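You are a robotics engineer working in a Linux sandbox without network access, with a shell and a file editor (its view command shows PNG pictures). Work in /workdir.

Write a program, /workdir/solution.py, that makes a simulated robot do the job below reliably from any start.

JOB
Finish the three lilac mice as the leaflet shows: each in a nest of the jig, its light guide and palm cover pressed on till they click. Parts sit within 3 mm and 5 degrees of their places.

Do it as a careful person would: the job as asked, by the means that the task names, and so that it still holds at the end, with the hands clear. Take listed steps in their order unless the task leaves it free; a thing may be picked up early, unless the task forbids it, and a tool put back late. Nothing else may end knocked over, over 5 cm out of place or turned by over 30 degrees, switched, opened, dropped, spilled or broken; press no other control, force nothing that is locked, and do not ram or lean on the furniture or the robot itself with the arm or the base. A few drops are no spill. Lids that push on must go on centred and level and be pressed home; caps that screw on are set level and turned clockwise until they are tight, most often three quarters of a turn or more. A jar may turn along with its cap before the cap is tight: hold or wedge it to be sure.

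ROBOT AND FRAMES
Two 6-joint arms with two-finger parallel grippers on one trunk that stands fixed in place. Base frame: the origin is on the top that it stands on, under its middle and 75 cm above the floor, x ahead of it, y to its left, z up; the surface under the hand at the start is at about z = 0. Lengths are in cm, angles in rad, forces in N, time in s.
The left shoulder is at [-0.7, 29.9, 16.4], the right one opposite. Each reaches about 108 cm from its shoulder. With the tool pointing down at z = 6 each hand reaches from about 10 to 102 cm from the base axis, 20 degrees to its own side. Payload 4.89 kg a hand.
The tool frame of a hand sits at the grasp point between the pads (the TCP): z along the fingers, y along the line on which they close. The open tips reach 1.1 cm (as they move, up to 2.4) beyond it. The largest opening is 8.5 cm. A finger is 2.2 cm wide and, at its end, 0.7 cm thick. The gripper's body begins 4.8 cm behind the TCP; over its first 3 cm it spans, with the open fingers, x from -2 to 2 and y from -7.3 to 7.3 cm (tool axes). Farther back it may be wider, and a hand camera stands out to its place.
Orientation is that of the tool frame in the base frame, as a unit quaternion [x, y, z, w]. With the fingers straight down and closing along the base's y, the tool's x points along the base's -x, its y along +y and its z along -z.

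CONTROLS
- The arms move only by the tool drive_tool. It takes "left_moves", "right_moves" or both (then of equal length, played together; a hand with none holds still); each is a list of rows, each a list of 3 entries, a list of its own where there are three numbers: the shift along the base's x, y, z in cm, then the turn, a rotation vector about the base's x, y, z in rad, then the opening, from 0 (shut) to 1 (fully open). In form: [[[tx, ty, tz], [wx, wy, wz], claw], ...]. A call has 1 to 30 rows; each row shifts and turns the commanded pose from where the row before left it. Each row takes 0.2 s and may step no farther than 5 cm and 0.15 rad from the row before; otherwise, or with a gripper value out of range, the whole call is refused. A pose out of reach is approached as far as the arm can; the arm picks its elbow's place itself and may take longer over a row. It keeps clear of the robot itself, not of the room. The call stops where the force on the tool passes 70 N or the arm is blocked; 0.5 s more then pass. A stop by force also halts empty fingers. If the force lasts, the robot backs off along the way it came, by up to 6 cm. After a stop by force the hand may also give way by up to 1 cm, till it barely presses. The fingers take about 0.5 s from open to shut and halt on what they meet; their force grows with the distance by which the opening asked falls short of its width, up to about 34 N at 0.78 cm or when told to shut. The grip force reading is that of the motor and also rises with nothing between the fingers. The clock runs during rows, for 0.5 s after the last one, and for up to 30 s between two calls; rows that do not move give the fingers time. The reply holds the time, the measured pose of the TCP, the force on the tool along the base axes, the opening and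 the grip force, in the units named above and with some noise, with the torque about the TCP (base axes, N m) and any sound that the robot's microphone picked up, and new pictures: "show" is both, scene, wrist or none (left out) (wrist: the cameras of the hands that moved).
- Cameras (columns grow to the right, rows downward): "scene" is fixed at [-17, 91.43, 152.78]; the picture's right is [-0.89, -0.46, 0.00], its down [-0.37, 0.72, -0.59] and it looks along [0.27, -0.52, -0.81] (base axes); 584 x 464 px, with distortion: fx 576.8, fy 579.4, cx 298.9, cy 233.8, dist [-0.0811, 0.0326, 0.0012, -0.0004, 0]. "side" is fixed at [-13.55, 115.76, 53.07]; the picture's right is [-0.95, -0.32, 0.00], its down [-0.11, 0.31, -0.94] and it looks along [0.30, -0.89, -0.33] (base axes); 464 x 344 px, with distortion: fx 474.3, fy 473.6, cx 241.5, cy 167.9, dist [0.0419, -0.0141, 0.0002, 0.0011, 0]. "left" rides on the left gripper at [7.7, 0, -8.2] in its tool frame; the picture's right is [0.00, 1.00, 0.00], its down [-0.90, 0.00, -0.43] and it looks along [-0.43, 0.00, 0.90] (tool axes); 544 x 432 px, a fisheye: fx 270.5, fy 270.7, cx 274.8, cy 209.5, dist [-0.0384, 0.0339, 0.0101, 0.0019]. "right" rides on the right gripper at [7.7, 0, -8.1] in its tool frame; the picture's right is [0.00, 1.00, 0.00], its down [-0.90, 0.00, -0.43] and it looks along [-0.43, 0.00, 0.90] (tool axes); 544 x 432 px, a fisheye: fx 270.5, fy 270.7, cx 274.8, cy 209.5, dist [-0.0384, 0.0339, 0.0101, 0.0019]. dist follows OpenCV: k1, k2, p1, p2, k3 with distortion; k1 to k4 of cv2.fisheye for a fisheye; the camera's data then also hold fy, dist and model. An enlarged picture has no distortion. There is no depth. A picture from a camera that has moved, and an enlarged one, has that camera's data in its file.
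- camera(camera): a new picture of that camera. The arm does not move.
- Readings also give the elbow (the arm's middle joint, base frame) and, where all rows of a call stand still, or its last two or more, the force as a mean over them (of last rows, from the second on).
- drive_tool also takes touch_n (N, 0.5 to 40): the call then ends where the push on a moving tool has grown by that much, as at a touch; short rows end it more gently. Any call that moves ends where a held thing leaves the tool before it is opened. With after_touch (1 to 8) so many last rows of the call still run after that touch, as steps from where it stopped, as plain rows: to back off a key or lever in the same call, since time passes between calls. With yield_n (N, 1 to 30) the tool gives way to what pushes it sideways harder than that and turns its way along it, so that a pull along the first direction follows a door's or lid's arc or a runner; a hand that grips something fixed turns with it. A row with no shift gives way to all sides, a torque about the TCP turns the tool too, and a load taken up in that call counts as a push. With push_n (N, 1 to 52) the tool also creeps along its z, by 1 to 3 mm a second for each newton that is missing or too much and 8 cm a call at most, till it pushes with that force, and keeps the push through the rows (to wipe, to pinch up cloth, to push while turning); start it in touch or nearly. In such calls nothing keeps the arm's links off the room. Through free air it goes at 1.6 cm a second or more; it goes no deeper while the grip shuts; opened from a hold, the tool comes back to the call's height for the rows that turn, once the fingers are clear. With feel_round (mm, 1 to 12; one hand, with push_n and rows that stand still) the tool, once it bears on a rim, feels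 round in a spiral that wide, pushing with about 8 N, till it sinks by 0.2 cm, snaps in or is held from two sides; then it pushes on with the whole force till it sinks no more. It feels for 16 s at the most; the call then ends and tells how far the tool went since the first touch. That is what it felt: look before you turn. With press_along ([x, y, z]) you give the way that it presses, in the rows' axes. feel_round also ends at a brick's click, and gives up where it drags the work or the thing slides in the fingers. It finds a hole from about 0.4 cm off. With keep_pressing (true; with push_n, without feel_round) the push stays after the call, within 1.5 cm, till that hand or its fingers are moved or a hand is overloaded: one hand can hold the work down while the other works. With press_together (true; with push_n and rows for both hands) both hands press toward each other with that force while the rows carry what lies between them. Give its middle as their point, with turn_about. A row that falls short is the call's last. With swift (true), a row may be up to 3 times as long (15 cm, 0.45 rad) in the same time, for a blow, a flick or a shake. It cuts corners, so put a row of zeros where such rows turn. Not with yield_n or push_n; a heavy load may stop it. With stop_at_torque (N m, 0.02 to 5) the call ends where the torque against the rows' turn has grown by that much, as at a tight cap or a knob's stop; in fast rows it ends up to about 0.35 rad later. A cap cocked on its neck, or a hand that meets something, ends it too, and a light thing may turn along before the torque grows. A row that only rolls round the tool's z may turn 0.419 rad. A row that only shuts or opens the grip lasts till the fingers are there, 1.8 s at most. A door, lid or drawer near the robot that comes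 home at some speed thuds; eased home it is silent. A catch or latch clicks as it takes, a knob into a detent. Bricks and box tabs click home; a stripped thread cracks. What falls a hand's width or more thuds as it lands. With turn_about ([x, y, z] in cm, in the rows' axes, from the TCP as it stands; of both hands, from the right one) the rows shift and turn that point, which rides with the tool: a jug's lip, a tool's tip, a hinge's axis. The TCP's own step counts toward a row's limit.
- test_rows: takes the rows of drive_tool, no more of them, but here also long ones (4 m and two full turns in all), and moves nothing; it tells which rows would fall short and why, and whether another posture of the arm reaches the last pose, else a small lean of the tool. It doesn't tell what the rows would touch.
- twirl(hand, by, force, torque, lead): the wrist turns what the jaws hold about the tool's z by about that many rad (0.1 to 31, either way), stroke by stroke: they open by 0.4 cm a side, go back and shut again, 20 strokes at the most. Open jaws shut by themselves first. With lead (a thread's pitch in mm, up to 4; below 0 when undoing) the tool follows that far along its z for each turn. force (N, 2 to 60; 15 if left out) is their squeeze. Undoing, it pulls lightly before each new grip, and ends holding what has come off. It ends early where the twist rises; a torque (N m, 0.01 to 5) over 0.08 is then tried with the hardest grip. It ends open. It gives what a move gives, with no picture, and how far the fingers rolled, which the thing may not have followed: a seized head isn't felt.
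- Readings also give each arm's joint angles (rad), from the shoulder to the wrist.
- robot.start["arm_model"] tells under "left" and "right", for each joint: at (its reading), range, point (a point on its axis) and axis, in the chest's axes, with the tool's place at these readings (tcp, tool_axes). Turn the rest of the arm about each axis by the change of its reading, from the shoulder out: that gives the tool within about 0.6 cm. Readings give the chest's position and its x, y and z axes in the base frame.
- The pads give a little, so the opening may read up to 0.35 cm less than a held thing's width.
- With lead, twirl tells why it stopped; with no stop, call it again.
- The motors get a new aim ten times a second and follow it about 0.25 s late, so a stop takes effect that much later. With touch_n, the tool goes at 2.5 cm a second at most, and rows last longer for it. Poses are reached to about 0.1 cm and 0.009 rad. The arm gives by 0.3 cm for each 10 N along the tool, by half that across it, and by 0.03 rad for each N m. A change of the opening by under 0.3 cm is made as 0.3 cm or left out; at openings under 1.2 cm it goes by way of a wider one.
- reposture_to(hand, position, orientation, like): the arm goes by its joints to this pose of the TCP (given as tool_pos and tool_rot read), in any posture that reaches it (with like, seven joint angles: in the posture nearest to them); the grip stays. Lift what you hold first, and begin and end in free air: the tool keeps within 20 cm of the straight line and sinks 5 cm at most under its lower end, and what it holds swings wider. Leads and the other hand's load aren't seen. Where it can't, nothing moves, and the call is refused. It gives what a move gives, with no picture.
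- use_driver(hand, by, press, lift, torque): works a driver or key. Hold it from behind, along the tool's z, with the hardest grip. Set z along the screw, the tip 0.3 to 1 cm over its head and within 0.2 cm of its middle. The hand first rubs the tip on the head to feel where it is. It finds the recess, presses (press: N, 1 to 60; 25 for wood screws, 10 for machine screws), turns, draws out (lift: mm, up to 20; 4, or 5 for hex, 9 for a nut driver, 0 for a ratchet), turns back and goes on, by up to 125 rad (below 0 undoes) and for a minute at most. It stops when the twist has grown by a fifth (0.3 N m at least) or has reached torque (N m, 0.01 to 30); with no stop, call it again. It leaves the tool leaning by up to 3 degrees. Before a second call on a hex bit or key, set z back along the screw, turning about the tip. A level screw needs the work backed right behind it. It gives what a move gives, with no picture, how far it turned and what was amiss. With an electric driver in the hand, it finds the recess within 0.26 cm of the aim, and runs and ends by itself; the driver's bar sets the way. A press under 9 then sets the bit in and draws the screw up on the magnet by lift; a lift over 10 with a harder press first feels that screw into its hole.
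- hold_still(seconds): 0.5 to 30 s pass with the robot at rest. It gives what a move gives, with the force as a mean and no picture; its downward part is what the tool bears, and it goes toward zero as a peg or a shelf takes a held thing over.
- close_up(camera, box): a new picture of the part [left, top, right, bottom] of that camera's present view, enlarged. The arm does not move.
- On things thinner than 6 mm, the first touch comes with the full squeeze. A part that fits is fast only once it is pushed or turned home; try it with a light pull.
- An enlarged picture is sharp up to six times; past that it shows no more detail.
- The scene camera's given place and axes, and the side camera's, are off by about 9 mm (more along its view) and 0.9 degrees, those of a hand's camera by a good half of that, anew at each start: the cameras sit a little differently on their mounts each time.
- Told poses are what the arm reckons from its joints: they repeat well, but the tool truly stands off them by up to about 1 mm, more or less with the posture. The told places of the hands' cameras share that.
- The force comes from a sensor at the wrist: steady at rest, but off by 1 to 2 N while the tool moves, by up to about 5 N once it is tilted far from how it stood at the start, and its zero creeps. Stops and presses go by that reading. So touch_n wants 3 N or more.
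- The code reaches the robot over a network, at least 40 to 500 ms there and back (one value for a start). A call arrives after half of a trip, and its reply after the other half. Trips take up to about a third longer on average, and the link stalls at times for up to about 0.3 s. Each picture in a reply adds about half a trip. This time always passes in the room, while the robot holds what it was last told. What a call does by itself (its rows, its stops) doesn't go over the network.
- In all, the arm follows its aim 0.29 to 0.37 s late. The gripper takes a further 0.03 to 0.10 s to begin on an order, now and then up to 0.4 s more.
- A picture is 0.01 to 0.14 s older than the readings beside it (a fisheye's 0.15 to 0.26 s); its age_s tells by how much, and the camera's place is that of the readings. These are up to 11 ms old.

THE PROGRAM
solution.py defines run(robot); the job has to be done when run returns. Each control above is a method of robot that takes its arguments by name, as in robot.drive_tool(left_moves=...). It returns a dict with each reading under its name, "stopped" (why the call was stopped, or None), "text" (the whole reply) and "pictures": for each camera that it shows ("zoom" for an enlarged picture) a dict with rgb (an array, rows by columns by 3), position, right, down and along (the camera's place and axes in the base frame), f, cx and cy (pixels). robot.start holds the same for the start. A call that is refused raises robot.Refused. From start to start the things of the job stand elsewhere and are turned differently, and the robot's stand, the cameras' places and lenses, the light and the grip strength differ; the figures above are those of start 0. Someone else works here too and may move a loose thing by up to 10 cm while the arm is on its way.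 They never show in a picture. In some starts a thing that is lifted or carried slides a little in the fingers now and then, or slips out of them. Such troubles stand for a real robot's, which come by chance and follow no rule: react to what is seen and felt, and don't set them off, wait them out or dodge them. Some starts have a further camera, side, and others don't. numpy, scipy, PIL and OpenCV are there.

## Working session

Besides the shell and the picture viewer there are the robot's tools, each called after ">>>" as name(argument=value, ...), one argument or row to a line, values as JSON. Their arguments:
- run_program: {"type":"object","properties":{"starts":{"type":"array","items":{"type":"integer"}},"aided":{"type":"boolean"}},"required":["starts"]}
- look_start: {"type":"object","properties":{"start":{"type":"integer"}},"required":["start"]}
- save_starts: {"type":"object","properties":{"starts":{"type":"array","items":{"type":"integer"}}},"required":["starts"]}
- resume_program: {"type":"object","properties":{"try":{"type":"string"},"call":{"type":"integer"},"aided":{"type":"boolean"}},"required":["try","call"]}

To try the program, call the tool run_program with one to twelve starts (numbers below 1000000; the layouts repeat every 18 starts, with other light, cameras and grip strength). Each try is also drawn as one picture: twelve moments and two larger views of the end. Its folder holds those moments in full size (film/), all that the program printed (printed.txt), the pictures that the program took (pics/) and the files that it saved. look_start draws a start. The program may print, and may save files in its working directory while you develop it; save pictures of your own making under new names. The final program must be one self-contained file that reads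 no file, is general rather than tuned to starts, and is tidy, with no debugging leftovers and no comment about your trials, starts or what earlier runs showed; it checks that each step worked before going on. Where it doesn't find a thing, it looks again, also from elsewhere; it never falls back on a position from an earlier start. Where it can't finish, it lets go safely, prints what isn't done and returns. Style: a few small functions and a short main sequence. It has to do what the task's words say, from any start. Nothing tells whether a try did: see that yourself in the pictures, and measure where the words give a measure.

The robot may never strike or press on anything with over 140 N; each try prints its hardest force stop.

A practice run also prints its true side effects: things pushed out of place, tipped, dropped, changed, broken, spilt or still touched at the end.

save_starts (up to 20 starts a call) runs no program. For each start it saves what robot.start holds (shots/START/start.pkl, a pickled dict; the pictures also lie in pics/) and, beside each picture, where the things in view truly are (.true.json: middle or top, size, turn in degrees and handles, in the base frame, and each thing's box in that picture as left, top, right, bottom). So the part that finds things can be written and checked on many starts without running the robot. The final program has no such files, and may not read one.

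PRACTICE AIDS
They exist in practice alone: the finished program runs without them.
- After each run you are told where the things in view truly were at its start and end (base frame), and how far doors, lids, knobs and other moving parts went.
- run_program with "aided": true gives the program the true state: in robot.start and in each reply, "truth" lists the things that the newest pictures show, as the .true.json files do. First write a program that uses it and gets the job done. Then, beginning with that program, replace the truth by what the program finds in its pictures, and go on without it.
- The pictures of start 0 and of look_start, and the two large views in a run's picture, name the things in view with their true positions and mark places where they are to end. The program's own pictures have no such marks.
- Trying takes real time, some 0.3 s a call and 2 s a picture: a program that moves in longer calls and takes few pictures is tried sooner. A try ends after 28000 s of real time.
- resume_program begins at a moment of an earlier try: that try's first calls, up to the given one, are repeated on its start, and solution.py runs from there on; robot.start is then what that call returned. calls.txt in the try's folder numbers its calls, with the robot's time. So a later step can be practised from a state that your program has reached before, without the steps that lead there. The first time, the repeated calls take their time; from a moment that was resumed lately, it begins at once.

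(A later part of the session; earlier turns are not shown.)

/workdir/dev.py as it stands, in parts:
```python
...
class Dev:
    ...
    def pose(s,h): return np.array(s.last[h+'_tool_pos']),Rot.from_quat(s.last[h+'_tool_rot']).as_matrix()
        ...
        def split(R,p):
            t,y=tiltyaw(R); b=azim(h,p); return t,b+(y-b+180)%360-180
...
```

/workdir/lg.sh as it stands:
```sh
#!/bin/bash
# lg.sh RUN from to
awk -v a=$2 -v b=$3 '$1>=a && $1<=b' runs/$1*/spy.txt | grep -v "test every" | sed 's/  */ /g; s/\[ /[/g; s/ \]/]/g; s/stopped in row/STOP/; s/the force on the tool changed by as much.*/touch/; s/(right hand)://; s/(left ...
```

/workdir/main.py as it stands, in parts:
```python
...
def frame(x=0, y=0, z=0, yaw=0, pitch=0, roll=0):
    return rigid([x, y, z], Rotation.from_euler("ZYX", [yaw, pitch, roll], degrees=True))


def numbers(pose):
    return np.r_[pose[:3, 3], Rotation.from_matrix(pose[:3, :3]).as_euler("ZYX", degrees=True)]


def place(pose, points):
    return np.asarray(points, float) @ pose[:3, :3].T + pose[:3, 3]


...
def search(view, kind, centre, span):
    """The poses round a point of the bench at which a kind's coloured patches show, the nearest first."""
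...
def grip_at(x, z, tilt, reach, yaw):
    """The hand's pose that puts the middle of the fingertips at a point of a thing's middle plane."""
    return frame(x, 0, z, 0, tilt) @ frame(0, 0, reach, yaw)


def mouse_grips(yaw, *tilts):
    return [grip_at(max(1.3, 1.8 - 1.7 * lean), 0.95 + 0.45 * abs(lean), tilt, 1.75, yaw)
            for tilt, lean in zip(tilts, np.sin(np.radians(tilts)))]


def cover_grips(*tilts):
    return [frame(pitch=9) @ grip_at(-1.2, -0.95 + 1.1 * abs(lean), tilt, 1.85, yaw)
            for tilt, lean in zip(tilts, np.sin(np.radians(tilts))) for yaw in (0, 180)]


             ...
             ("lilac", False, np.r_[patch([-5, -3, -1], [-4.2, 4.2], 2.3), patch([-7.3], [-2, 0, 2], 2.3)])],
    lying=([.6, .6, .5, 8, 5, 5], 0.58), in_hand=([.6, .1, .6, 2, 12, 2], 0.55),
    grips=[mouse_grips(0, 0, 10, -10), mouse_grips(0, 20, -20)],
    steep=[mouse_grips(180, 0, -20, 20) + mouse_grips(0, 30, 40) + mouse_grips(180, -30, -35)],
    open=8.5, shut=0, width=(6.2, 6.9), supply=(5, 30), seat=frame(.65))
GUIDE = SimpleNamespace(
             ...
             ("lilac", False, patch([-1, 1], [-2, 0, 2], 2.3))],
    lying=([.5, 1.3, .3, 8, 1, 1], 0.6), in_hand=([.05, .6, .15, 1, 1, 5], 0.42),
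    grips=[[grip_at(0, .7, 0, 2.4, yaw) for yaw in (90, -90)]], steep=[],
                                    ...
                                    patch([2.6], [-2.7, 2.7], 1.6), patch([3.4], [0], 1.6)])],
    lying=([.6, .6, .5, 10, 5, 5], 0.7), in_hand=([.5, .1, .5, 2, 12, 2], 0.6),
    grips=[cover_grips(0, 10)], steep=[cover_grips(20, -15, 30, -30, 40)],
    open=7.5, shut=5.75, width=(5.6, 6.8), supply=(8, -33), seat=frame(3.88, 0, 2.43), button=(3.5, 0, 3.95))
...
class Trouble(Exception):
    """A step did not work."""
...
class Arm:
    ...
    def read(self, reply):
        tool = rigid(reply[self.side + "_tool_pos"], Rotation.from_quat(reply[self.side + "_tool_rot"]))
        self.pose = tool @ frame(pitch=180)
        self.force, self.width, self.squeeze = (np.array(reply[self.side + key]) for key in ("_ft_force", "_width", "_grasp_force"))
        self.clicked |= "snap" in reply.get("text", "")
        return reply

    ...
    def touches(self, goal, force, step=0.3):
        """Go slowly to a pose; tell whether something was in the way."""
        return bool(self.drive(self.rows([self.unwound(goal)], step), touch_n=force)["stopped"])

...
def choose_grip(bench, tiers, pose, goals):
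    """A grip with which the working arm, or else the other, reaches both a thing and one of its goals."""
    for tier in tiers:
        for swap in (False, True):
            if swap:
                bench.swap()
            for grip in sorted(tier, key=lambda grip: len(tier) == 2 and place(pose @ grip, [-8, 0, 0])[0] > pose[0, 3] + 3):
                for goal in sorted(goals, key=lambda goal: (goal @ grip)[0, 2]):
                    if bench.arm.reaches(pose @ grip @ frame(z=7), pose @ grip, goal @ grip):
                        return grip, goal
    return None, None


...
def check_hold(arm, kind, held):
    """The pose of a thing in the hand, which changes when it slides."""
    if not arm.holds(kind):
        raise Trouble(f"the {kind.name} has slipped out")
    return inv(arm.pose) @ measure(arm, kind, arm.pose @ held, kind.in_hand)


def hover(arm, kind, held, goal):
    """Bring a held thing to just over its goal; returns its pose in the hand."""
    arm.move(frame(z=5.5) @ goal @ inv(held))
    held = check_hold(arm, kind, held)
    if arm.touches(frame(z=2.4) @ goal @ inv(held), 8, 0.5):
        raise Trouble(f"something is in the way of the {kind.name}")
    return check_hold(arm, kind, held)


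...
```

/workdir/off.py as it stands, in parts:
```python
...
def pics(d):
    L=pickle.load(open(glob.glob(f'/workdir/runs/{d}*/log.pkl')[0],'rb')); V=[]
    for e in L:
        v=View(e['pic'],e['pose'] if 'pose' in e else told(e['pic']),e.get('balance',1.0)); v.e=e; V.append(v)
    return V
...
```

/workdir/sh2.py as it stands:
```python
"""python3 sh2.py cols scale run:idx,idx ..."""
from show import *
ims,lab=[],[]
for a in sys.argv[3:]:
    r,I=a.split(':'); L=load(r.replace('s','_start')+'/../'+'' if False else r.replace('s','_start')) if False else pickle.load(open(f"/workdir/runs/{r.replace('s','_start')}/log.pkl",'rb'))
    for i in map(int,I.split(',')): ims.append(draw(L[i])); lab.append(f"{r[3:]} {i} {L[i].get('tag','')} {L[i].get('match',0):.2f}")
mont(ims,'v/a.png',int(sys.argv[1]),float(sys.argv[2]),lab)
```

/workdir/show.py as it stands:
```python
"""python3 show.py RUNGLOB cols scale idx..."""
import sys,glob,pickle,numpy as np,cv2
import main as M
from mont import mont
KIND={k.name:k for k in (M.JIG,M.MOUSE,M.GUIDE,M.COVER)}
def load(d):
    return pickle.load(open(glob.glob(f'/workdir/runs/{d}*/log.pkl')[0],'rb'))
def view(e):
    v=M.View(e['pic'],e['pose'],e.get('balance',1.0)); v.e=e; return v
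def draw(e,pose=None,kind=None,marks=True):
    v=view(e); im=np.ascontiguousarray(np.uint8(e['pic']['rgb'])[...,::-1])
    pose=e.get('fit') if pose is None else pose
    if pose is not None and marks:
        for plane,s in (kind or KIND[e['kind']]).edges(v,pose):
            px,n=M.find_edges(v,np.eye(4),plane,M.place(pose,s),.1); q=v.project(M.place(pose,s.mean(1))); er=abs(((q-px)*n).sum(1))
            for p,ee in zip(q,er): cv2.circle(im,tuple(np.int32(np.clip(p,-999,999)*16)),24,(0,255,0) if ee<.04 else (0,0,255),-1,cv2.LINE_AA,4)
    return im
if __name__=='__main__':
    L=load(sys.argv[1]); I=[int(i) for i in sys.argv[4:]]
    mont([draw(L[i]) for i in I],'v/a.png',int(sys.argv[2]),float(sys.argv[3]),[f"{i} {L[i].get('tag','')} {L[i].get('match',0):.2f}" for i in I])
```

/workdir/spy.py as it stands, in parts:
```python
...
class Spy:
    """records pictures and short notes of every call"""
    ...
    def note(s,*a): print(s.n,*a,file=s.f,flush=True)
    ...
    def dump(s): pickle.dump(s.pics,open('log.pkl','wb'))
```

```bash
cd /workdir && sed -i 's/len(tier) == 2 and //' steps.py && cat > devrun.py <<'EOF'
"""dev wrapper: logs every measurement against the truth"""
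import numpy as np, traceback, pickle, time
import main
from spy import Spy
np.set_printoptions(suppress=True,linewidth=200,precision=2)
KEY={'mouse':'lilac mouse','light guide':'guide','palm cover':'cover'}
def wrap(robot):
    R=Spy(robot); st={}
    look0,fit0,meas0,cal0=main.Arm.look,main.best_fit,main.measure,main.calibrate
    def look(a,*x,**k):
        v=look0(a,*x,**k); R.pics[-1].update(pose=v.pose.copy(),balance=a.balance,hand=a.pose.copy()); return v
    def fit(*a,**k):
        st['f']=fit0(*a,**k); return st['f']
    def cal(arm,jig):
        cal0(arm,jig); R.note('CAL',arm.side,main.numbers(jig),main.numbers(arm.jig),arm.balance)
    def measure(arm,kind,guess,*a,**k):
        p=None
        try:
            p=meas0(arm,kind,guess,*a,**k); return p
        finally:
            b=st['f']; n=main.numbers(b.pose)
            R.pics[-1].update(kind=kind.name,guess=guess,fit=b.pose,match=b.match,tag=traceback.extract_stack()[-2].name)
            s=f"M {R.pics[-1]['tag']} {arm.side[0]} {kind.name[-5:]} #{len(R.pics)-1} m={b.match:.2f} {'' if p is not None else 'NONE'} at {n[:4]} d {main.numbers(np.linalg.inv(guess)@b.pose)}"
            T=[t for t in (R.truth or []) if KEY.get(kind.name,'?') in t['name'] and 'size' in t]
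            if T:
                c=main.place(b.pose,[0,0,1.9 if kind.name=='mouse' else 0]); t=min(T,key=lambda t:np.linalg.norm(c-t['centre']))
                s+=f" err {c-t['centre']} {(n[3]-t['yaw']-90+180)%360-180:.1f} tilt {t['tilt']}"
            R.note(s)
    def pr(*a): R.note('PRINT',*a); print(R.n,*a)
    main.Arm.look,main.best_fit,main.measure,main.calibrate,main.print=look,fit,measure,cal,pr
    return R
def run(robot,f=None):
    R=wrap(robot); t=time.time()
    try: (f or main.run)(R)
    except Exception: s=traceback.format_exc(); R.note(s); print(s[-120:])
    finally: R.dump(); print('calls',R.n,'pics',len(R.pics),'t',R.last['time'],'real',round(time.time()-t))
EOF
cat core.py arm.py steps.py > main.py && python3 -c "import main" && python3 -m pyflakes main.py 2>/dev/null; cat solution.py; df -h /workdir | tail -1; du -sh runs
```

```text
import sys; sys.path.insert(0,'/workdir')
from devrun import run
/dev/vda        252G  3.3G   78G   5% /
1.8G	runs
```

>>> run_program(
  starts=[3,10],
  aided=true,
)

```text
start 3: the program ran to its end; ended at 706 s after 435 calls; force stops 0; side effects: none; picture: runs/022_start3/film.png
truly, at the start (base frame, cm): bare lilac mouse middle [21.3, 15.9, 1.9], turned -54.0 degrees; bare lilac mouse middle [24.4, 29.7, 1.9], turned -86.0 degrees; bare lilac mouse middle [44.5, 42.4, 1.9], turned -91.0 degrees; pink light guide middle [23.8, -28.8, 1.6], turned -90.0 degrees; lilac palm cover middle [23.7, -39.3, 1.6], turned -95.0 degrees; pink light guide middle [32.0, -28.8, 1.6], turned -90.0 degrees; lilac palm cover middle [32.2, -39.0, 1.6], turned -92.0 degrees; pink light guide middle [40.2, -28.8, 1.6], turned -90.0 degrees; lilac palm cover middle [40.5, -38.0, 1.6], turned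 -76.0 degrees; leaflet middle [55.9, 6.8, 13.3], turned -90.0 degrees; yellow thumb button middle [22.1, 12.6, 2.2], slid to -0.0 (shut 0.0, open 0.1); yellow speed button middle [20.5, 15.3, 3.4], slid to -0.0 (shut 0.0, open 0.1); left mouse button middle [20.2, 12.8, 2.7], turned to -0.0 degrees (shut 0.0, open 1.0); scroll wheel middle [18.5, 13.8, 2.4], turned to -0.0 degrees (shut 0.0, open 360.0); right mouse button middle [18.1, 15.8, 2.7], turned to -0.0 degrees (shut 0.0, open 1.0); brass weight middle [38.0, -75.0, 0.8], turned -90.0 degrees
truly, at the end (base frame, cm): bare lilac mouse middle [32.6, -5.0, 2.9], turned -89.0 degrees; bare lilac mouse middle [32.6, -15.0, 2.9], turned -90.0 degrees; bare lilac mouse middle [32.6, 5.1, 2.9], turned -90.0 degrees; pink light guide middle [33.6, 5.1, 3.8], turned -90.0 degrees; lilac palm cover middle [36.4, 5.1, 3.4], turned -90.0 degrees; pink light guide middle [33.7, -5.0, 3.8], turned -90.0 degrees; lilac palm cover middle [36.5, -5.0, 3.4], turned -89.0 degrees; pink light guide middle [33.7, -15.0, 3.8], turned -90.0 degrees; lilac palm cover middle [36.5, -15.0, 3.4], turned -89.0 degrees; yellow speed button middle [31.6, 5.1, 4.4], slid to -0.0 (shut 0.0, open 0.1); left mouse button middle [29.9, 3.3, 3.7], turned to -0.0 degrees (shut 0.0, open 1.0); right mouse button middle [29.9, 6.9, 3.7], turned to -0.0 degrees (shut 0.0, open 1.0); yellow thumb button middle [31.3, 2.0, 3.2], slid to -0.0 (shut 0.0, open 0.1); yellow speed button middle [31.6, -5.0, 4.4], slid to -0.0 (shut 0.0, open 0.1); scroll wheel middle [29.1, 5.1, 3.4], turned to -0.0 degrees (shut 0.0, open 360.0); leaflet middle [55.9, 6.8, 13.3], turned -90.0 degrees
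truly, parts that move: yellow thumb button slides from 0 (shut) to 1 (open) mm: -0 at the start, -0 to -0 on the way, -0 at the end; yellow speed button slides from 0 (shut) to 1 (open) mm: -0 at the start, -0 to -0 on the way, -0 at the end; left mouse button turns from 0 (shut) to 1 (open) degrees: -0 at the start, -0 to -0 on the way, -0 at the end; scroll wheel turns from 0 (shut) to 360 (open) degrees: -0 at the start, -0 to -0 on the way, -0 at the end; right mouse button turns from 0 (shut) to 1 (open) degrees: -0 at the start, -0 to -0 on the way, -0 at the end; right mouse button turns from 0 (shut) to 1 (open) degrees: -0 at the start, -0 to -0 on the way, -0 at the end; right mouse button turns from 0 (shut) to 1 (open) degrees: -0 at the start, -0 to -0 on the way, -0 at the end; left mouse button turns from 0 (shut) to 1 (open) degrees: -0 at the start, -0 to -0 on the way, -0 at the end
389 Trying again: something is in the way of the palm cover.
calls 435 pics 93 t 705.7 real 1138

start 10: the program ran to its end; ended at 715 s after 532 calls; force stops 0; side effects: none; picture: runs/022_start10/film.png
truly, at the start (base frame, cm): bare lilac mouse middle [42.6, 18.4, 1.9], turned 89.0 degrees; bare lilac mouse middle [14.1, 10.5, 1.9], turned -99.0 degrees; bare lilac mouse middle [21.8, 36.2, 1.9], turned 137.0 degrees; pink light guide middle [28.8, -33.8, 1.6], turned -90.0 degrees; lilac palm cover middle [27.5, -42.8, 1.6], turned -94.0 degrees; pink light guide middle [37.0, -33.8, 1.6], turned -90.0 degrees; lilac palm cover middle [37.8, -43.5, 1.6], turned -89.0 degrees; pink light guide middle [45.2, -33.8, 1.6], turned -90.0 degrees; lilac palm cover middle [45.7, -42.6, 1.6], turned -86.0 degrees; leaflet middle [63.3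, -7.0, 13.3], turned -92.0 degrees; right mouse button middle [45.2, 16.5, 2.7], turned to -0.0 degrees (shut 0.0, open 1.0); yellow speed button middle [43.6, 18.3, 3.4], slid to -0.0 (shut 0.0, open 0.1); scroll wheel middle [46.1, 18.3, 2.4], turned to -0.0 degrees (shut 0.0, open 360.0); left mouse button middle [45.3, 20.1, 2.7], turned to -0.0 degrees (shut 0.0, open 1.0); yellow thumb button middle [43.9, 21.4, 2.2], slid to -0.0 (shut 0.0, open 0.1); brass weight middle [43.0, -80.0, 0.8], turned -90.0 degrees
truly, at the end (base frame, cm): bare lilac mouse middle [37.7, -20.0, 2.9], turned -90.0 degrees; bare lilac mouse middle [37.7, -10.0, 2.9], turned -90.0 degrees; bare lilac mouse middle [21.8, 36.2, 1.9], turned 137.0 degrees; pink light guide middle [28.8, -33.8, 1.6], turned -90.0 degrees; lilac palm cover middle [27.5, -42.8, 1.6], turned -94.0 degrees; pink light guide middle [37.0, -33.8, 1.6], turned -90.0 degrees; lilac palm cover middle [37.8, -43.5, 1.6], turned -89.0 degrees; pink light guide middle [45.2, -33.8, 1.6], turned -90.0 degrees; lilac palm cover middle [45.7, -42.6, 1.6], turned -86.0 degrees; yellow thumb button middle [36.5, -23.0, 3.2], slid to -0.0 (shut 0.0, open 0.1); yellow speed button middle [36.8, -20.0, 4.4], slid to -0.0 (shut 0.0, open 0.1); left mouse button middle [35.1, -21.8, 3.7], turned to -0.0 degrees (shut 0.0, open 1.0); scroll wheel middle [34.3, -20.0, 3.4], turned to -0.0 degrees (shut 0.0, open 360.0); right mouse button middle [35.1, -18.1, 3.7], turned to -0.0 degrees (shut 0.0, open 1.0)
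truly, parts that move: right mouse button turns from 0 (shut) to 1 (open) degrees: -0 at the start, -0 to -0 on the way, -0 at the end; yellow speed button slides from 0 (shut) to 1 (open) mm: -0 at the start, -0 to -0 on the way, -0 at the end; scroll wheel turns from 0 (shut) to 360 (open) degrees: -0 at the start, -0 to -0 on the way, -0 at the end; left mouse button turns from 0 (shut) to 1 (open) degrees: -0 at the start, -0 to -0 on the way, -0 at the end; yellow thumb button slides from 0 (shut) to 1 (open) mm: -0 at the start, -0 to -0 on the way, -0 at the end; left mouse button turns from 0 (shut) to 1 (open) degrees: -0 at the start, -0 to -0 on the way, -0 at the end; left mouse button turns from 0 (shut) to 1 (open) degrees: -0 at the start, -0 to -0 on the way, -0 at the end; right mouse button turns from 0 (shut) to 1 (open) degrees: -0 at the start, -0 to -0 on the way, -0 at the end
134 Trying again: the mouse is out of reach.
224 Trying again: the mouse is out of reach.
284 Trying again: the mouse is out of reach.
346 Trying again: the mouse is out of reach.
406 Trying again: the mouse is out of reach.
467 Trying again: the mouse is out of reach.
527 Trying again: the mouse is out of reach.
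529 Stopped: the mouse could not be fitted. Not done: mouse 3, light guide 1, light guide 2, light guide 3, palm cover 1, palm cover 2, palm cover 3
calls 532 pics 53 t 715.1 real 1008
```

```bash
cd /workdir && ./lg.sh 022_start3 380 400 170; grep -h CAL runs/022*/spy.txt; ./lg.sh 022_start10 98 135 230 | cut -c1-230
```

```text
380 l 17 {'touch_n': 6} t 620.0 p [22.81, -39.28, 2.71] F [0.4, 0.2, 0.2] w 7.48 g 0.1 
381 M pick_up l cover #83 m=1.00 at [23.71 -39.3 1.6 -4.99] d [0.02 -0.04 -0.04 0.03 -0.25 -0.01] err [0.01 0. 0.] 0.0 tilt 9
382 l 4 t 621.8 p [22.86, -39.1, 2.7] F [0.7, 0.3, 0.1] w 7.48 g 0.0 
383 l 4 t 623.2 p [22.82, -39.22, 2.73] F [0.4, 0.3, 0.1] w 7.48 g 0.1 
384 l 4 t 624.7 p [22.83, -39.23, 2.72] F [0.2, 0.5, -0.2] w 7.48 g 0.0 
385 l 4 t 626.5 p [22.9, -39.24, 2.99] F [1.0, 1.9, 5.8] w 6.0 g 7.8 
386 l 6 t 628.4 p [22.84, -39.16, 10.23] F [0.0, 0.3, -0.3] w 6.0 g 6.7 
387 l 23 t 633.6 p [35.82, 5.01, 10.2] F [0.1, 0.4, -0.1] w 6.0 g 7.0 
388 M check_hold l cover #84 m=0.74 at [36.5 4.98 8.32 -0.56] d [-0.02 -0.02 -0.7 -0.11 -5.62 0.11] err [0.1 0.08 -0.38] 0.4 tilt 0
389 l 8 {'touch_n': 8} t 638.5 p [35.98, 5.06, 7.84] F [0.1, 0.0, 0.0] w 5.68 g 0.0 STOP 8  the held thing left the tool; the commanded pose is now the measured one
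389 PRINT Trying again: something is in the way of the palm cover.
390 l 4 t 640.2 p [35.98, 5.06, 7.84] F [0.3, 0.0, -0.2] w 6.88 g 0.0 
391 l 4 t 641.7 p [35.97, 5.06, 10.5] F [0.2, -0.2, -0.9] w 6.88 g 0.1 
392 l 4 t 643.4 p [35.97, 5.06, 10.49] F [0.2, 0.1, -1.1] w 8.48 g 0.0 
393 l 6 t 645.3 p [36.6, 5.02, 11.55] F [0.0, 0.0, -0.2] w 8.48 g 0.1 
394 M find_again l cover #85 m=1.00 at [37.02 4.37 3.35 -14.15] d [0.5 -0.68 -0.15 -14.18 -1.48 -2.1] err [0.02 0.07 0.05] -0.2 tilt 2
396 l 4 t 647.2 p [36.61, 5.02, 11.55] F [0.1, 0.1, -0.2] w 7.48 g 0.0 
397 l 6 t 649.2 p [36.88, 4.64, 11.26] F [0.4, 0.2, -0.2] w 7.48 g 0.1 
398 M pick_up l cover #86 m=0.99 at [37. 4.36 3.33 -14.23] d [-0.02 -0.01 -0.01 -0.08 0.05 0.01] err [-0. 0.06 0.03] -0.2 tilt 2
399 l 4 t 650.9 p [36.52, 4.74, 8.43] F [0.4, -0.3, 0.0] w 7.48 g 0.2 
400 l 17 {'touch_n': 6} t 655.0 p [36.01, 4.62, 4.36] F [0.2, -0.2, 0.4] w 7.48 g 0.1 
28 CAL right [ 37.05 -10.28   1.    -0.14   0.     0.  ] [ 36.95 -10.03   1.05  -0.06   0.01  -0.02] [1.02 1.02 1.04]
51 CAL left [ 36.95 -10.03   1.05  -0.06   0.01  -0.02] [37.05 -9.99  1.04 -0.02  0.01 -0.06] [1.32 1.28 1.27]
28 CAL right [31.71 -4.64  1.   -0.3   0.    0.  ] [31.97 -5.    1.03  0.01  0.01  0.01] [0.88 0.92 0.94]
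51 CAL left [31.97 -5.    1.03  0.01  0.01  0.01] [31.99 -4.96  1.07  0.03  0.02  0.02] [1.17 1.14 1.14]
98 r 4 t 187.8 p [46.05, -42.07, 37.98] F [0.2, 0.2, 0.2] w 8.5 g 0.0 
99 r 27 t 194.0 p [-14.07, -76.67, 37.99] F [0.3, 0.0, 0.1] w 8.5 g 0.0 
100 l 27 t 200.1 p [46.01, 42.04, 37.97] F [-0.3, 1.2, -0.1] w 8.5 g 0.1 
101 test left hand would fall short: row 7, 8, 9, 10, 11 (row 7: the arm would meet the robot's body; short by 6.4 cm and 0.0 rad; another posture of the arm r
102 test left hand would fall short: row 7, 8, 9, 10 (row 7: the arm would meet the robot's body; short by 0.8 cm and 0.0 rad; another posture of the arm reach
103 test left hand would fall short: row 5, 6, 7, 8, 9 (row 5: the arm would meet the robot's body; short by 5.3 cm and 0.0 rad; another posture of the arm rea
104 test left hand would fall short: row 5, 6, 7, 8, 9 (row 5: the arm would meet the robot's body; short by 5.3 cm and 0.0 rad; another posture of the arm rea
105 test left hand would fall short: row 5, 6, 7, 8 (row 5: the arm would meet the robot's body; short by 2.3 cm and 0.0 rad; another posture of the arm reache
106 test left hand would fall short: row 5, 6, 7, 8 (row 5: the arm would meet the robot's body; short by 2.3 cm and 0.0 rad; another posture of the arm reache
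107 test left hand would fall short: row 5, 6, 7, 8, 9 (row 5: the arm would meet the robot's body; short by 6.1 cm and 0.0 rad; another posture of the arm rea
108 test left hand would fall short: row 5, 6, 7, 8, 9, 10, 11, 12, 13, 14, 15, 16, 17 (row 5: the arm would meet the robot's body; short by 6.1 cm and 0.0 rad
109 test left hand would fall short: row 7, 8, 9, 10, 11, 12, 13 (row 7: the arm would meet the robot's body; short by 10.2 cm and 0.0 rad; another posture of 
110 test left hand would fall short: row 7, 8, 9, 10, 11 (row 7: the arm would meet the robot's body; short by 10.2 cm and 0.0 rad; another posture of the arm 
111 test left hand would fall short: row 6, 7, 8 (row 6: the arm would meet the robot's body; short by 1.2 cm and 0.0 rad; another posture of the arm reaches t
112 test left hand would fall short: row 6, 7, 8 (row 6: the arm would meet the robot's body; short by 1.2 cm and 0.0 rad; another posture of the arm reaches t
113 test left hand would fall short: row 7, 8 (row 7: the arm would meet the robot's body; short by 6.6 cm and 0.0 rad; another posture of the arm reaches the 
114 test left hand would fall short: row 7, 8 (row 7: the arm would meet the robot's body; short by 6.6 cm and 0.0 rad; another posture of the arm reaches the 
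115 test left hand would fall short: row 7, 8, 9, 10, 11 (row 7: the arm would meet the robot's body; short by 9.2 cm and 0.0 rad; another posture of the arm r
116 test left hand would fall short: row 7, 8, 9, 10, 11 (row 7: the arm would meet the robot's body; short by 9.2 cm and 0.0 rad; another posture of the arm r
117 l 4 t 203.2 p [46.01, 42.05, 37.98] F [-0.3, 0.6, -0.4] w 8.5 g 0.2 
118 l 4 t 204.8 p [46.02, 42.06, 38.1] F [-0.2, 1.0, -0.5] w 8.5 g 0.0 
119 l 27 t 210.9 p [-14.0, 76.6, 38.01] F [0.3, 0.3, -0.8] w 8.5 g 0.0 
120 r 27 t 217.1 p [46.06, -41.98, 37.97] F [0.1, -0.3, 0.2] w 8.5 g 0.0 
121 test right hand would fall short: row 7 (row 7: the arm would meet the robot's body; short by 0.9 cm and 0.0 rad; another posture of the arm reaches the la
122 test right hand would fall short: row 7 (row 7: the arm would meet the robot's body; short by 0.9 cm and 0.0 rad; another posture of the arm reaches the la
123 test right hand would fall short: row 4, 7 (row 4: joint 3 at its end (1 is at the shoulder); short by 0.6 cm and 0.0 rad; another posture of the arm reach
124 test right hand would fall short: row 4, 7 (row 4: joint 3 at its end (1 is at the shoulder); short by 0.6 cm and 0.0 rad; another posture of the arm reach
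125 test right hand would fall short: row 7 (row 7: the arm would meet the robot's body; short by 2.2 cm and 0.0 rad; another posture of the arm reaches the la
126 test right hand would fall short: row 7 (row 7: the arm would meet the robot's body; short by 2.2 cm and 0.0 rad; another posture of the arm reaches the la
127 test right hand would fall short: row 10, 11, 12 (row 10: the arm would meet the robot's body; short by 0.5 cm and 0.0 rad; another posture of the arm reac
128 test right hand would fall short: row 10, 11, 12, 16, 17, 18, 19 (row 10: the arm would meet the robot's body; short by 0.5 cm and 0.0 rad; another posture
129 test right hand would fall short: row 4, 5, 6, 9, 10 (row 4: joint 3 at its end (1 is at the shoulder); short by 5.7 cm and 0.07 rad; another posture of th
130 test right hand would fall short: row 4, 5, 6, 9 (row 4: joint 3 at its end (1 is at the shoulder); short by 5.7 cm and 0.07 rad; another posture of the ar
131 test right hand would fall short: row 4, 5, 6, 7, 8, 9, 10, 11 (row 4: joint 3 at its end (1 is at the shoulder); short by 8.0 cm and 0.087 rad; another po
132 test right hand would fall short: row 4, 5, 6, 7, 8, 9, 10 (row 4: joint 3 at its end (1 is at the shoulder); short by 8.0 cm and 0.087 rad; another postur
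133 test right hand would fall short: row 11 (row 11: the arm would meet the robot's body; short by 3.9 cm and 0.0 rad; another posture of the arm reaches the 
134 test right hand would fall short: row 11 (row 11: the arm would meet the robot's body; short by 3.9 cm and 0.0 rad; another posture of the arm reaches the 
134 PRINT Trying again: the mouse is out of reach.
135 r 4 t 220.0 p [46.06, -41.99, 37.97] F [0.2, -0.2, 0.5] w 8.5 g 0.1 
```

```bash
cd /workdir && ./lg.sh 022_start10 76 97 130; python3 - <<'EOF'
import re,glob,numpy as np
np.set_printoptions(suppress=True,precision=2,linewidth=200)
for k in ('mouse','guide','cover'):
    print(k)
    for f in sorted(glob.glob('/workdir/runs/02[012]*/spy.txt')):
        D=[np.array(re.search(r' d \[(.*?)\]',l).group(1).split(),float) for l in open(f) if f'M check_hold' in l and f' {k} #' in l]
        if D: print('  ',f.split('/')[-2],' '.join(f'({np.linalg.norm(d[:3]):.2f},{max(d[3:],key=abs):.0f})' for d in D))
EOF
```

```text
76 l 8 {'touch_n': 5} t 154.1 p [39.55, -19.95, 3.69] F [0.1, 0.3, -0.2] w 6.54 g 29.2 STOP 8  touch
77 l 4 t 155.9 p [39.55, -19.95, 3.69] F [0.4, -0.2, -0.1] w 7.88 g 0.0 
78 l 5 t 157.7 p [39.57, -19.93, 8.73] F [-0.3, -0.3, -0.6] w 7.88 g 0.1 
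79 M seated l mouse #20 m=1.00 at [37.78 -19.94 1.01 0.15] d [0.08 0.05 -0.04 0.17 -0.09 0.02] err [0.08 0.06 0.01] 0.2 tilt 0
80 l 4 t 159.7 p [39.57, -19.94, 8.72] F [-0.5, 0.0, -0.7] w 8.5 g 0.0 
82 l 23 t 165.1 p [31.97, 19.91, 37.92] F [-0.5, 0.0, 0.1] w 8.5 g 0.0 
84 M locate l mouse #22 m=0.97 at [21.91 36.23 0.11 -133.44] d [-0.33 -0.05 0.11 1.76 0.01 -0.07] err [0.11 0.03 0.11] -0.4 tilt 0
85 test left hand would fall short: row 7, 8, 9, 10 (row 7: the arm would meet the robot's body; short by 3.5 cm and 0.0 rad; anot
86 test left hand would fall short: row 7, 8, 9, 10 (row 7: the arm would meet the robot's body; short by 3.2 cm and 0.0 rad; anot
87 test left hand would fall short: row 7, 8, 9, 10 (row 7: the arm would meet the robot's body; short by 2.5 cm and 0.0 rad; anot
88 l 4 t 167.6 p [31.96, 19.94, 38.01] F [-0.3, 0.0, 0.4] w 8.5 g 0.1 
89 l 17 t 171.8 p [46.03, 41.99, 37.97] F [-0.8, 0.0, -0.8] w 8.5 g 0.2 
90 l 27 t 178.0 p [-14.04, 76.7, 38.01] F [-0.5, 0.3, -0.3] w 8.5 g 0.2 
91 r 27 t 184.2 p [45.94, -41.97, 37.97] F [0.1, -0.1, 0.0] w 8.5 g 0.1 
92 test right hand would fall short: row 11 (row 11: the arm would meet the robot's body; short by 0.9 cm and 0.0 rad; another pos
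93 test right hand would fall short: row 11 (row 11: the arm would meet the robot's body; short by 1.3 cm and 0.0 rad; another pos
94 test right hand would fall short: row 11 (row 11: the arm would meet the robot's body; short by 0.6 cm and 0.0 rad; another pos
95 test right hand would fall short: row 11 (row 11: the arm would meet the robot's body; short by 2.2 cm and 0.0 rad; another pos
96 test right hand would fall short: row 8, 11 (row 8: joint 3 at its end (1 is at the shoulder); short by 0.6 cm and 0.017 rad; a
97 r 4 t 186.2 p [45.93, -41.98, 38.05] F [-0.1, -0.1, 0.1] w 8.5 g 0.1 
mouse
   020_start0 (0.06,0) (0.09,0) (0.10,0)
   020_start1 (0.10,0) (0.14,0) (0.57,6)
   020_start15 (0.10,0) (0.08,-0) (0.07,0)
   020_start8 (0.10,-0) (0.10,0) (0.09,-0)
   021_start10 (0.10,0)
   021_start11 (0.13,-4) (0.16,0) (0.03,0)
   021_start13 (0.23,-3)
   021_start15 (0.13,0) (0.09,-0) (0.07,-0)
   021_start17 (0.10,-0) (0.33,0) (0.05,0)
   021_start2 (0.12,0) (0.16,-0) (0.15,-0)
   021_start3 (0.09,0) (0.09,0) (0.17,0)
   021_start4 (0.28,0) (0.38,0) (0.26,1)
   021_start5 (0.08,0) (0.17,0) (0.16,0)
   021_start6 (0.10,0) (0.12,-0) (0.21,1)
   021_start7 (0.12,0) (0.08,-0) (0.12,0)
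   021_start9 (0.30,-7)
   022_start10 (0.03,0) (0.00,0) (0.11,-0) (0.00,-0)
   022_start3 (0.08,-0) (0.00,0) (0.02,0) (0.00,0) (0.07,0) (0.01,-0)
guide
   020_start0 (0.03,2) (0.01,1) (0.02,2)
   020_start1 (0.06,0) (0.02,-0) (0.04,1)
   020_start15 (0.04,1) (0.03,1) (0.04,1)
   020_start8 (0.08,1) (0.03,1) (0.07,1)
   021_start11 (0.05,0)
   021_start15 (0.05,1) (0.05,1) (0.04,1)
   021_start17 (0.04,0) (0.01,0) (0.05,1)
   021_start2 (0.02,0) (0.01,0) (0.02,-0)
   021_start3 (0.02,0) (0.04,1) (0.03,0)
   021_start4 (0.27,-1)
   021_start5 (0.06,-1) (0.01,1) (0.02,1)
   021_start6 (0.06,1) (0.05,0) (0.01,1)
   021_start7 (0.01,0) (0.01,0) (0.01,0)
   022_start3 (0.09,2) (0.01,0) (0.05,2) (0.01,0) (0.04,2) (0.01,0)
cover
   020_start0 (0.03,-0) (0.06,-0) (0.06,-0)
   020_start1 (0.03,-0) (0.04,-0) (0.10,-0)
   020_start15 (0.04,-0) (0.08,-0)
   020_start8 (0.07,-0) (0.08,-1)
   021_start15 (0.08,-0) (0.15,-2) (0.07,-1) (0.06,-0)
   021_start17 (0.10,-0) (0.10,-0) (0.11,-0)
   021_start2 (0.09,-0) (0.07,0) (0.05,-0)
   021_start3 (0.08,-0) (0.08,-0) (0.07,-0)
   021_start5 (0.04,-0) (0.04,-0) (0.07,-0)
   021_start6 (0.04,-0) (0.05,-0) (0.12,-0)
   021_start7 (0.08,0) (0.07,-0) (0.09,-0)
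   022_start3 (0.72,-2) (0.63,2) (0.70,-3) (0.57,2) (0.70,-6) (0.04,0) (0.03,-0)
```

```bash
cd /workdir && ./lg.sh 022_start3 283 312 170; echo; grep -n "check_hold.*cover" runs/021_start3/spy.txt | head -1; awk '/M pick_up . cover/{c++} c==2{print; n++} n>8{exit}' runs/021_start3/spy.txt | cut -c1-170
```

```text
283 M locate l cover #63 m=1.00 at [40.52 -37.98 1.65 13.72] d [0.31 -0.14 0.01 4.36 0.26 0.85] err [0.02 0.02 0.05] -0.3 tilt 9
285 l 4 t 467.8 p [31.97, -22.13, 37.95] F [0.4, -0.2, 0.1] w 7.52 g 0.0 
286 l 19 t 472.3 p [39.52, -38.22, 9.57] F [0.5, 0.0, 0.6] w 7.52 g 0.0 
287 M pick_up l cover #64 m=1.00 at [40.55 -38.04 1.63 13.92] d [0.01 -0.07 -0.03 0.2 -0.13 -0.01] err [0.05 -0.04 0.03] -0.1 tilt 9
288 l 4 t 474.0 p [39.35, -38.29, 6.53] F [0.4, -0.4, 0.7] w 7.52 g 0.0 
289 l 17 {'touch_n': 6} t 478.1 p [39.34, -38.32, 2.44] F [0.2, -0.3, 0.7] w 7.52 g 0.1 
290 M pick_up l cover #65 m=1.00 at [40.56 -38.05 1.59 13.88] d [-0. -0.01 -0.04 -0.04 -0.02 -0.07] err [0.06 -0.05 -0.01] -0.1 tilt 9
291 l 4 t 479.8 p [39.41, -38.28, 2.54] F [0.4, -0.1, 0.6] w 7.52 g 0.2 
292 l 4 t 481.3 p [39.36, -38.4, 2.53] F [0.4, 0.0, 0.6] w 7.52 g 0.1 
293 l 4 t 482.8 p [39.42, -38.25, 2.54] F [0.3, -0.4, 0.5] w 7.52 g 0.1 
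294 l 4 t 484.5 p [39.44, -38.26, 2.62] F [0.8, -1.6, 2.4] w 6.04 g 11.0 
295 l 6 t 486.4 p [39.42, -38.27, 10.36] F [0.4, -0.4, 0.0] w 6.04 g 10.4 
296 l 16 t 490.3 p [35.44, -14.96, 10.15] F [-0.1, -0.1, 0.2] w 6.04 g 10.4 
297 M check_hold l cover #66 m=0.71 at [36.81 -14.98 8.43 -0.22] d [0.33 -0.01 -0.64 -0.1 -2.33 -0.32] err [0.31 0.02 -0.47] -0.2 tilt 1
298 l 8 {'touch_n': 8} t 496.3 p [35.28, -14.96, 7.59] F [0.3, -0.3, 0.3] w 6.43 g 28.6 
299 M check_hold l cover #67 m=0.84 at [36.28 -14.96 6.37 0.28] d [-0.3 -0.01 0.55 -0.03 1.97 0.24] err [0.08 0.04 -0.03] 0.3 tilt 3
300 M seated l mouse #68 m=1.00 at [32.56 -14.95 1.04 -0.4] d [-0.09 0.01 -0.03 -0.43 0.06 0.02] err [-0.04 0.05 0.04] -0.4 tilt 0
301 l 4 t 498.2 p [35.45, -14.97, 5.91] F [0.1, -0.1, 0.7] w 6.43 g 28.7 
302 l 4 t 499.7 p [35.42, -14.98, 5.81] F [0.1, 0.0, 0.5] w 6.43 g 28.4 
303 l 4 t 501.2 p [35.52, -14.97, 5.82] F [0.0, 0.0, 0.4] w 6.43 g 28.2 
304 l 11 {'touch_n': 4} t 504.1 p [35.44, -15.0, 4.79] F [0.3, -0.4, 0.5] w 6.43 g 28.8 
305 l 4 t 505.6 p [35.5, -14.88, 4.79] F [0.3, -0.7, 0.4] w 6.43 g 28.1 
306 l 4 t 507.1 p [35.43, -14.99, 4.8] F [0.3, 0.1, 0.4] w 6.43 g 28.5 
307 l 4 t 508.6 p [35.52, -14.95, 4.78] F [-0.1, -0.1, 0.3] w 6.43 g 28.4 
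308 l 4 t 510.3 p [35.52, -14.95, 4.77] F [0.2, -0.2, 0.4] w 7.56 g 0.0 
309 l 5 t 512.0 p [36.29, -14.99, 9.76] F [0.2, -0.1, 0.1] w 7.56 g 0.1 
310 M seated l mouse #69 m=0.88 at [32.59 -14.95 1.04 -0.29] d [-0.05 0.01 -0.03 -0.32 0.21 0.19] err [-0. 0.04 0.04] -0.3 tilt 0
311 M seated l cover #70 m=1.00 at [36.49 -14.97 3.61 -0.19] d [0.01 0.01 0.16 0.1 -0.52 -0.15] err [-0.01 0.03 0.01] -0.2 tilt 0
312 l 4 t 514.4 p [36.32, -14.97, 9.74] F [0.0, -0.1, -0.1] w 0.0 g 35.9 

293:313 M check_hold l cover #64 m=0.84  at [ 36.51 -14.92   5.94   0.37] d [ 0.05 -0.02  0.06  0.02 -0.23 -0.01] err [ 0.01  0.08 -0.06] 0.4 tilt 0
304 M pick_up l cover #62 m=1.00  at [ 32.19 -38.93   1.56  -1.56] d [ 0.01 -0.02  0.    0.04 -0.01 -0.02] err [-0.01  0.07 -0.04] 0.4 tilt 9
305    l 4  t 502.7 p [30.96, -38.81, 2.44] F [0.8, -0.1, 0.8] w 7.52 g 0.1 
306    l 4  t 504.2 p [31.0, -38.91, 2.41] F [0.6, -0.2, 0.7] w 7.52 g 0.0 
307    l 4  t 505.7 p [30.99, -38.91, 2.41] F [0.5, -0.3, 0.8] w 7.52 g 0.0 
308    l 4  t 507.6 p [31.0, -38.9, 2.53] F [0.6, -1.3, 3.0] w 6.08 g 11.5 
309    l 6  t 509.5 p [30.97, -38.87, 10.44] F [0.8, -0.5, 0.0] w 6.04 g 11.4 
310    l 14  t 513.0 p [35.53, -15.01, 9.47] F [0.2, -0.2, 0.2] w 6.04 g 11.0 
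311    l 4  t 515.1 p [35.45, -14.93, 7.03] F [0.0, -0.3, -0.1] w 6.48 g 29.6 
312 M nested_mouse l mouse #63 m=1.00  at [ 32.58 -14.9    0.98   0.09] d [-0.09  0.05 -0.02 -0.04 -0.   -0.03] err [-0.02 -0.   -0.02] 0.1 tilt 0
```

```bash
cd /workdir && python3 sh2.py 4 0.7 022s3:65,66,67,84
```

```text
(no output)
```

View /workdir/v/a.png

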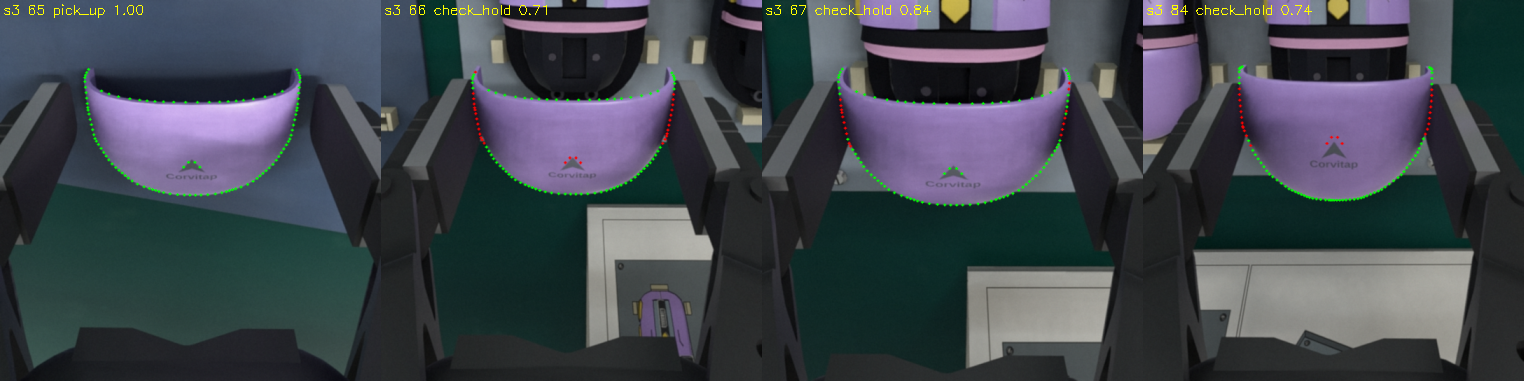

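```bash
cd /workdir && python3 - <<'EOF'
s=open('core.py').read()
s=s.replace('''def mouse_grips(yaw, *tilts):
    return [grip_at(max(1.3, 1.8 - 1.7 * lean), 0.95 + 0.45 * abs(lean), tilt, 1.75, yaw)
            for tilt, lean in zip(tilts, np.sin(np.radians(tilts)))]
''','''def mouse_grips(yaw, *tilts):
    return [grip_at(max(1.3, 1.8 - 1.7 * lean), 0.95 + 0.45 * abs(lean), tilt, 1.75, yaw)
            for tilt, lean in zip(tilts, np.sin(np.radians(tilts)))]


def leaning(grips, angle):
    """The same grips with the hand leaning to either side, and a little higher."""
    return [frame(z=1.2, roll=roll) @ frame(z=-1) @ grip for grip in grips for roll in (angle, -angle)]
''')
s=s.replace("grip_at(-1.2, -0.95 + 1.1 * abs(lean)","grip_at(-1.2, -1.15 + 1.1 * abs(lean)")
s=s.replace('''in_hand=([.6, .1, .6, 2, 12, 2], 0.55),
    grips=[mouse_grips(0, 0, 10, -10), mouse_grips(0, 20, -20)],
    steep=[mouse_grips(180, 0, -20, 20) + mouse_grips(0, 30, 40) + mouse_grips(180, -30, -35)],
''','''in_hand=([.6, .3, .6, 3, 12, 5], 0.55), hovers=(5.5, 2.4),
    grips=[mouse_grips(0, 0, 10, -10), mouse_grips(0, 20, -20)],
    steep=[mouse_grips(180, 0, -20, 20, -30, -35) + mouse_grips(0, 30, 40),
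           leaning(mouse_grips(0, 0, 20, -20) + mouse_grips(180, 0, -20, 20), 10)],
''')
s=s.replace("in_hand=([.05, .6, .15, 1, 1, 5], 0.42),","in_hand=([.05, .6, .15, 1, 1, 5], 0.42), hovers=(2.4,),")
s=s.replace("in_hand=([.5, .1, .5, 2, 12, 2], 0.6),","in_hand=([.5, .1, .5, 2, 12, 2], 0.6), hovers=(2.4,),")
s=s.replace("grips=[cover_grips(0, 10)], steep","grips=[cover_grips(0), cover_grips(10)], steep")
open('core.py','w').write(s)
s=open('steps.py').read()
s=s.replace('''    held = check_hold(arm, kind, held)
    if arm.touches(frame(z=2.4) @ goal @ inv(held), 8, 0.5):
        raise Trouble(f"something is in the way of the {kind.name}")
    return check_hold(arm, kind, held)
''','''    for height in kind.hovers:
        arm.touches(frame(z=height) @ goal @ inv(held), 8, 0.5)
        held = check_hold(arm, kind, held)
    return held
''')
open('steps.py','w').write(s)
EOF
cat core.py arm.py steps.py > main.py && python3 -c "import main"
```

```text
(no output)
```

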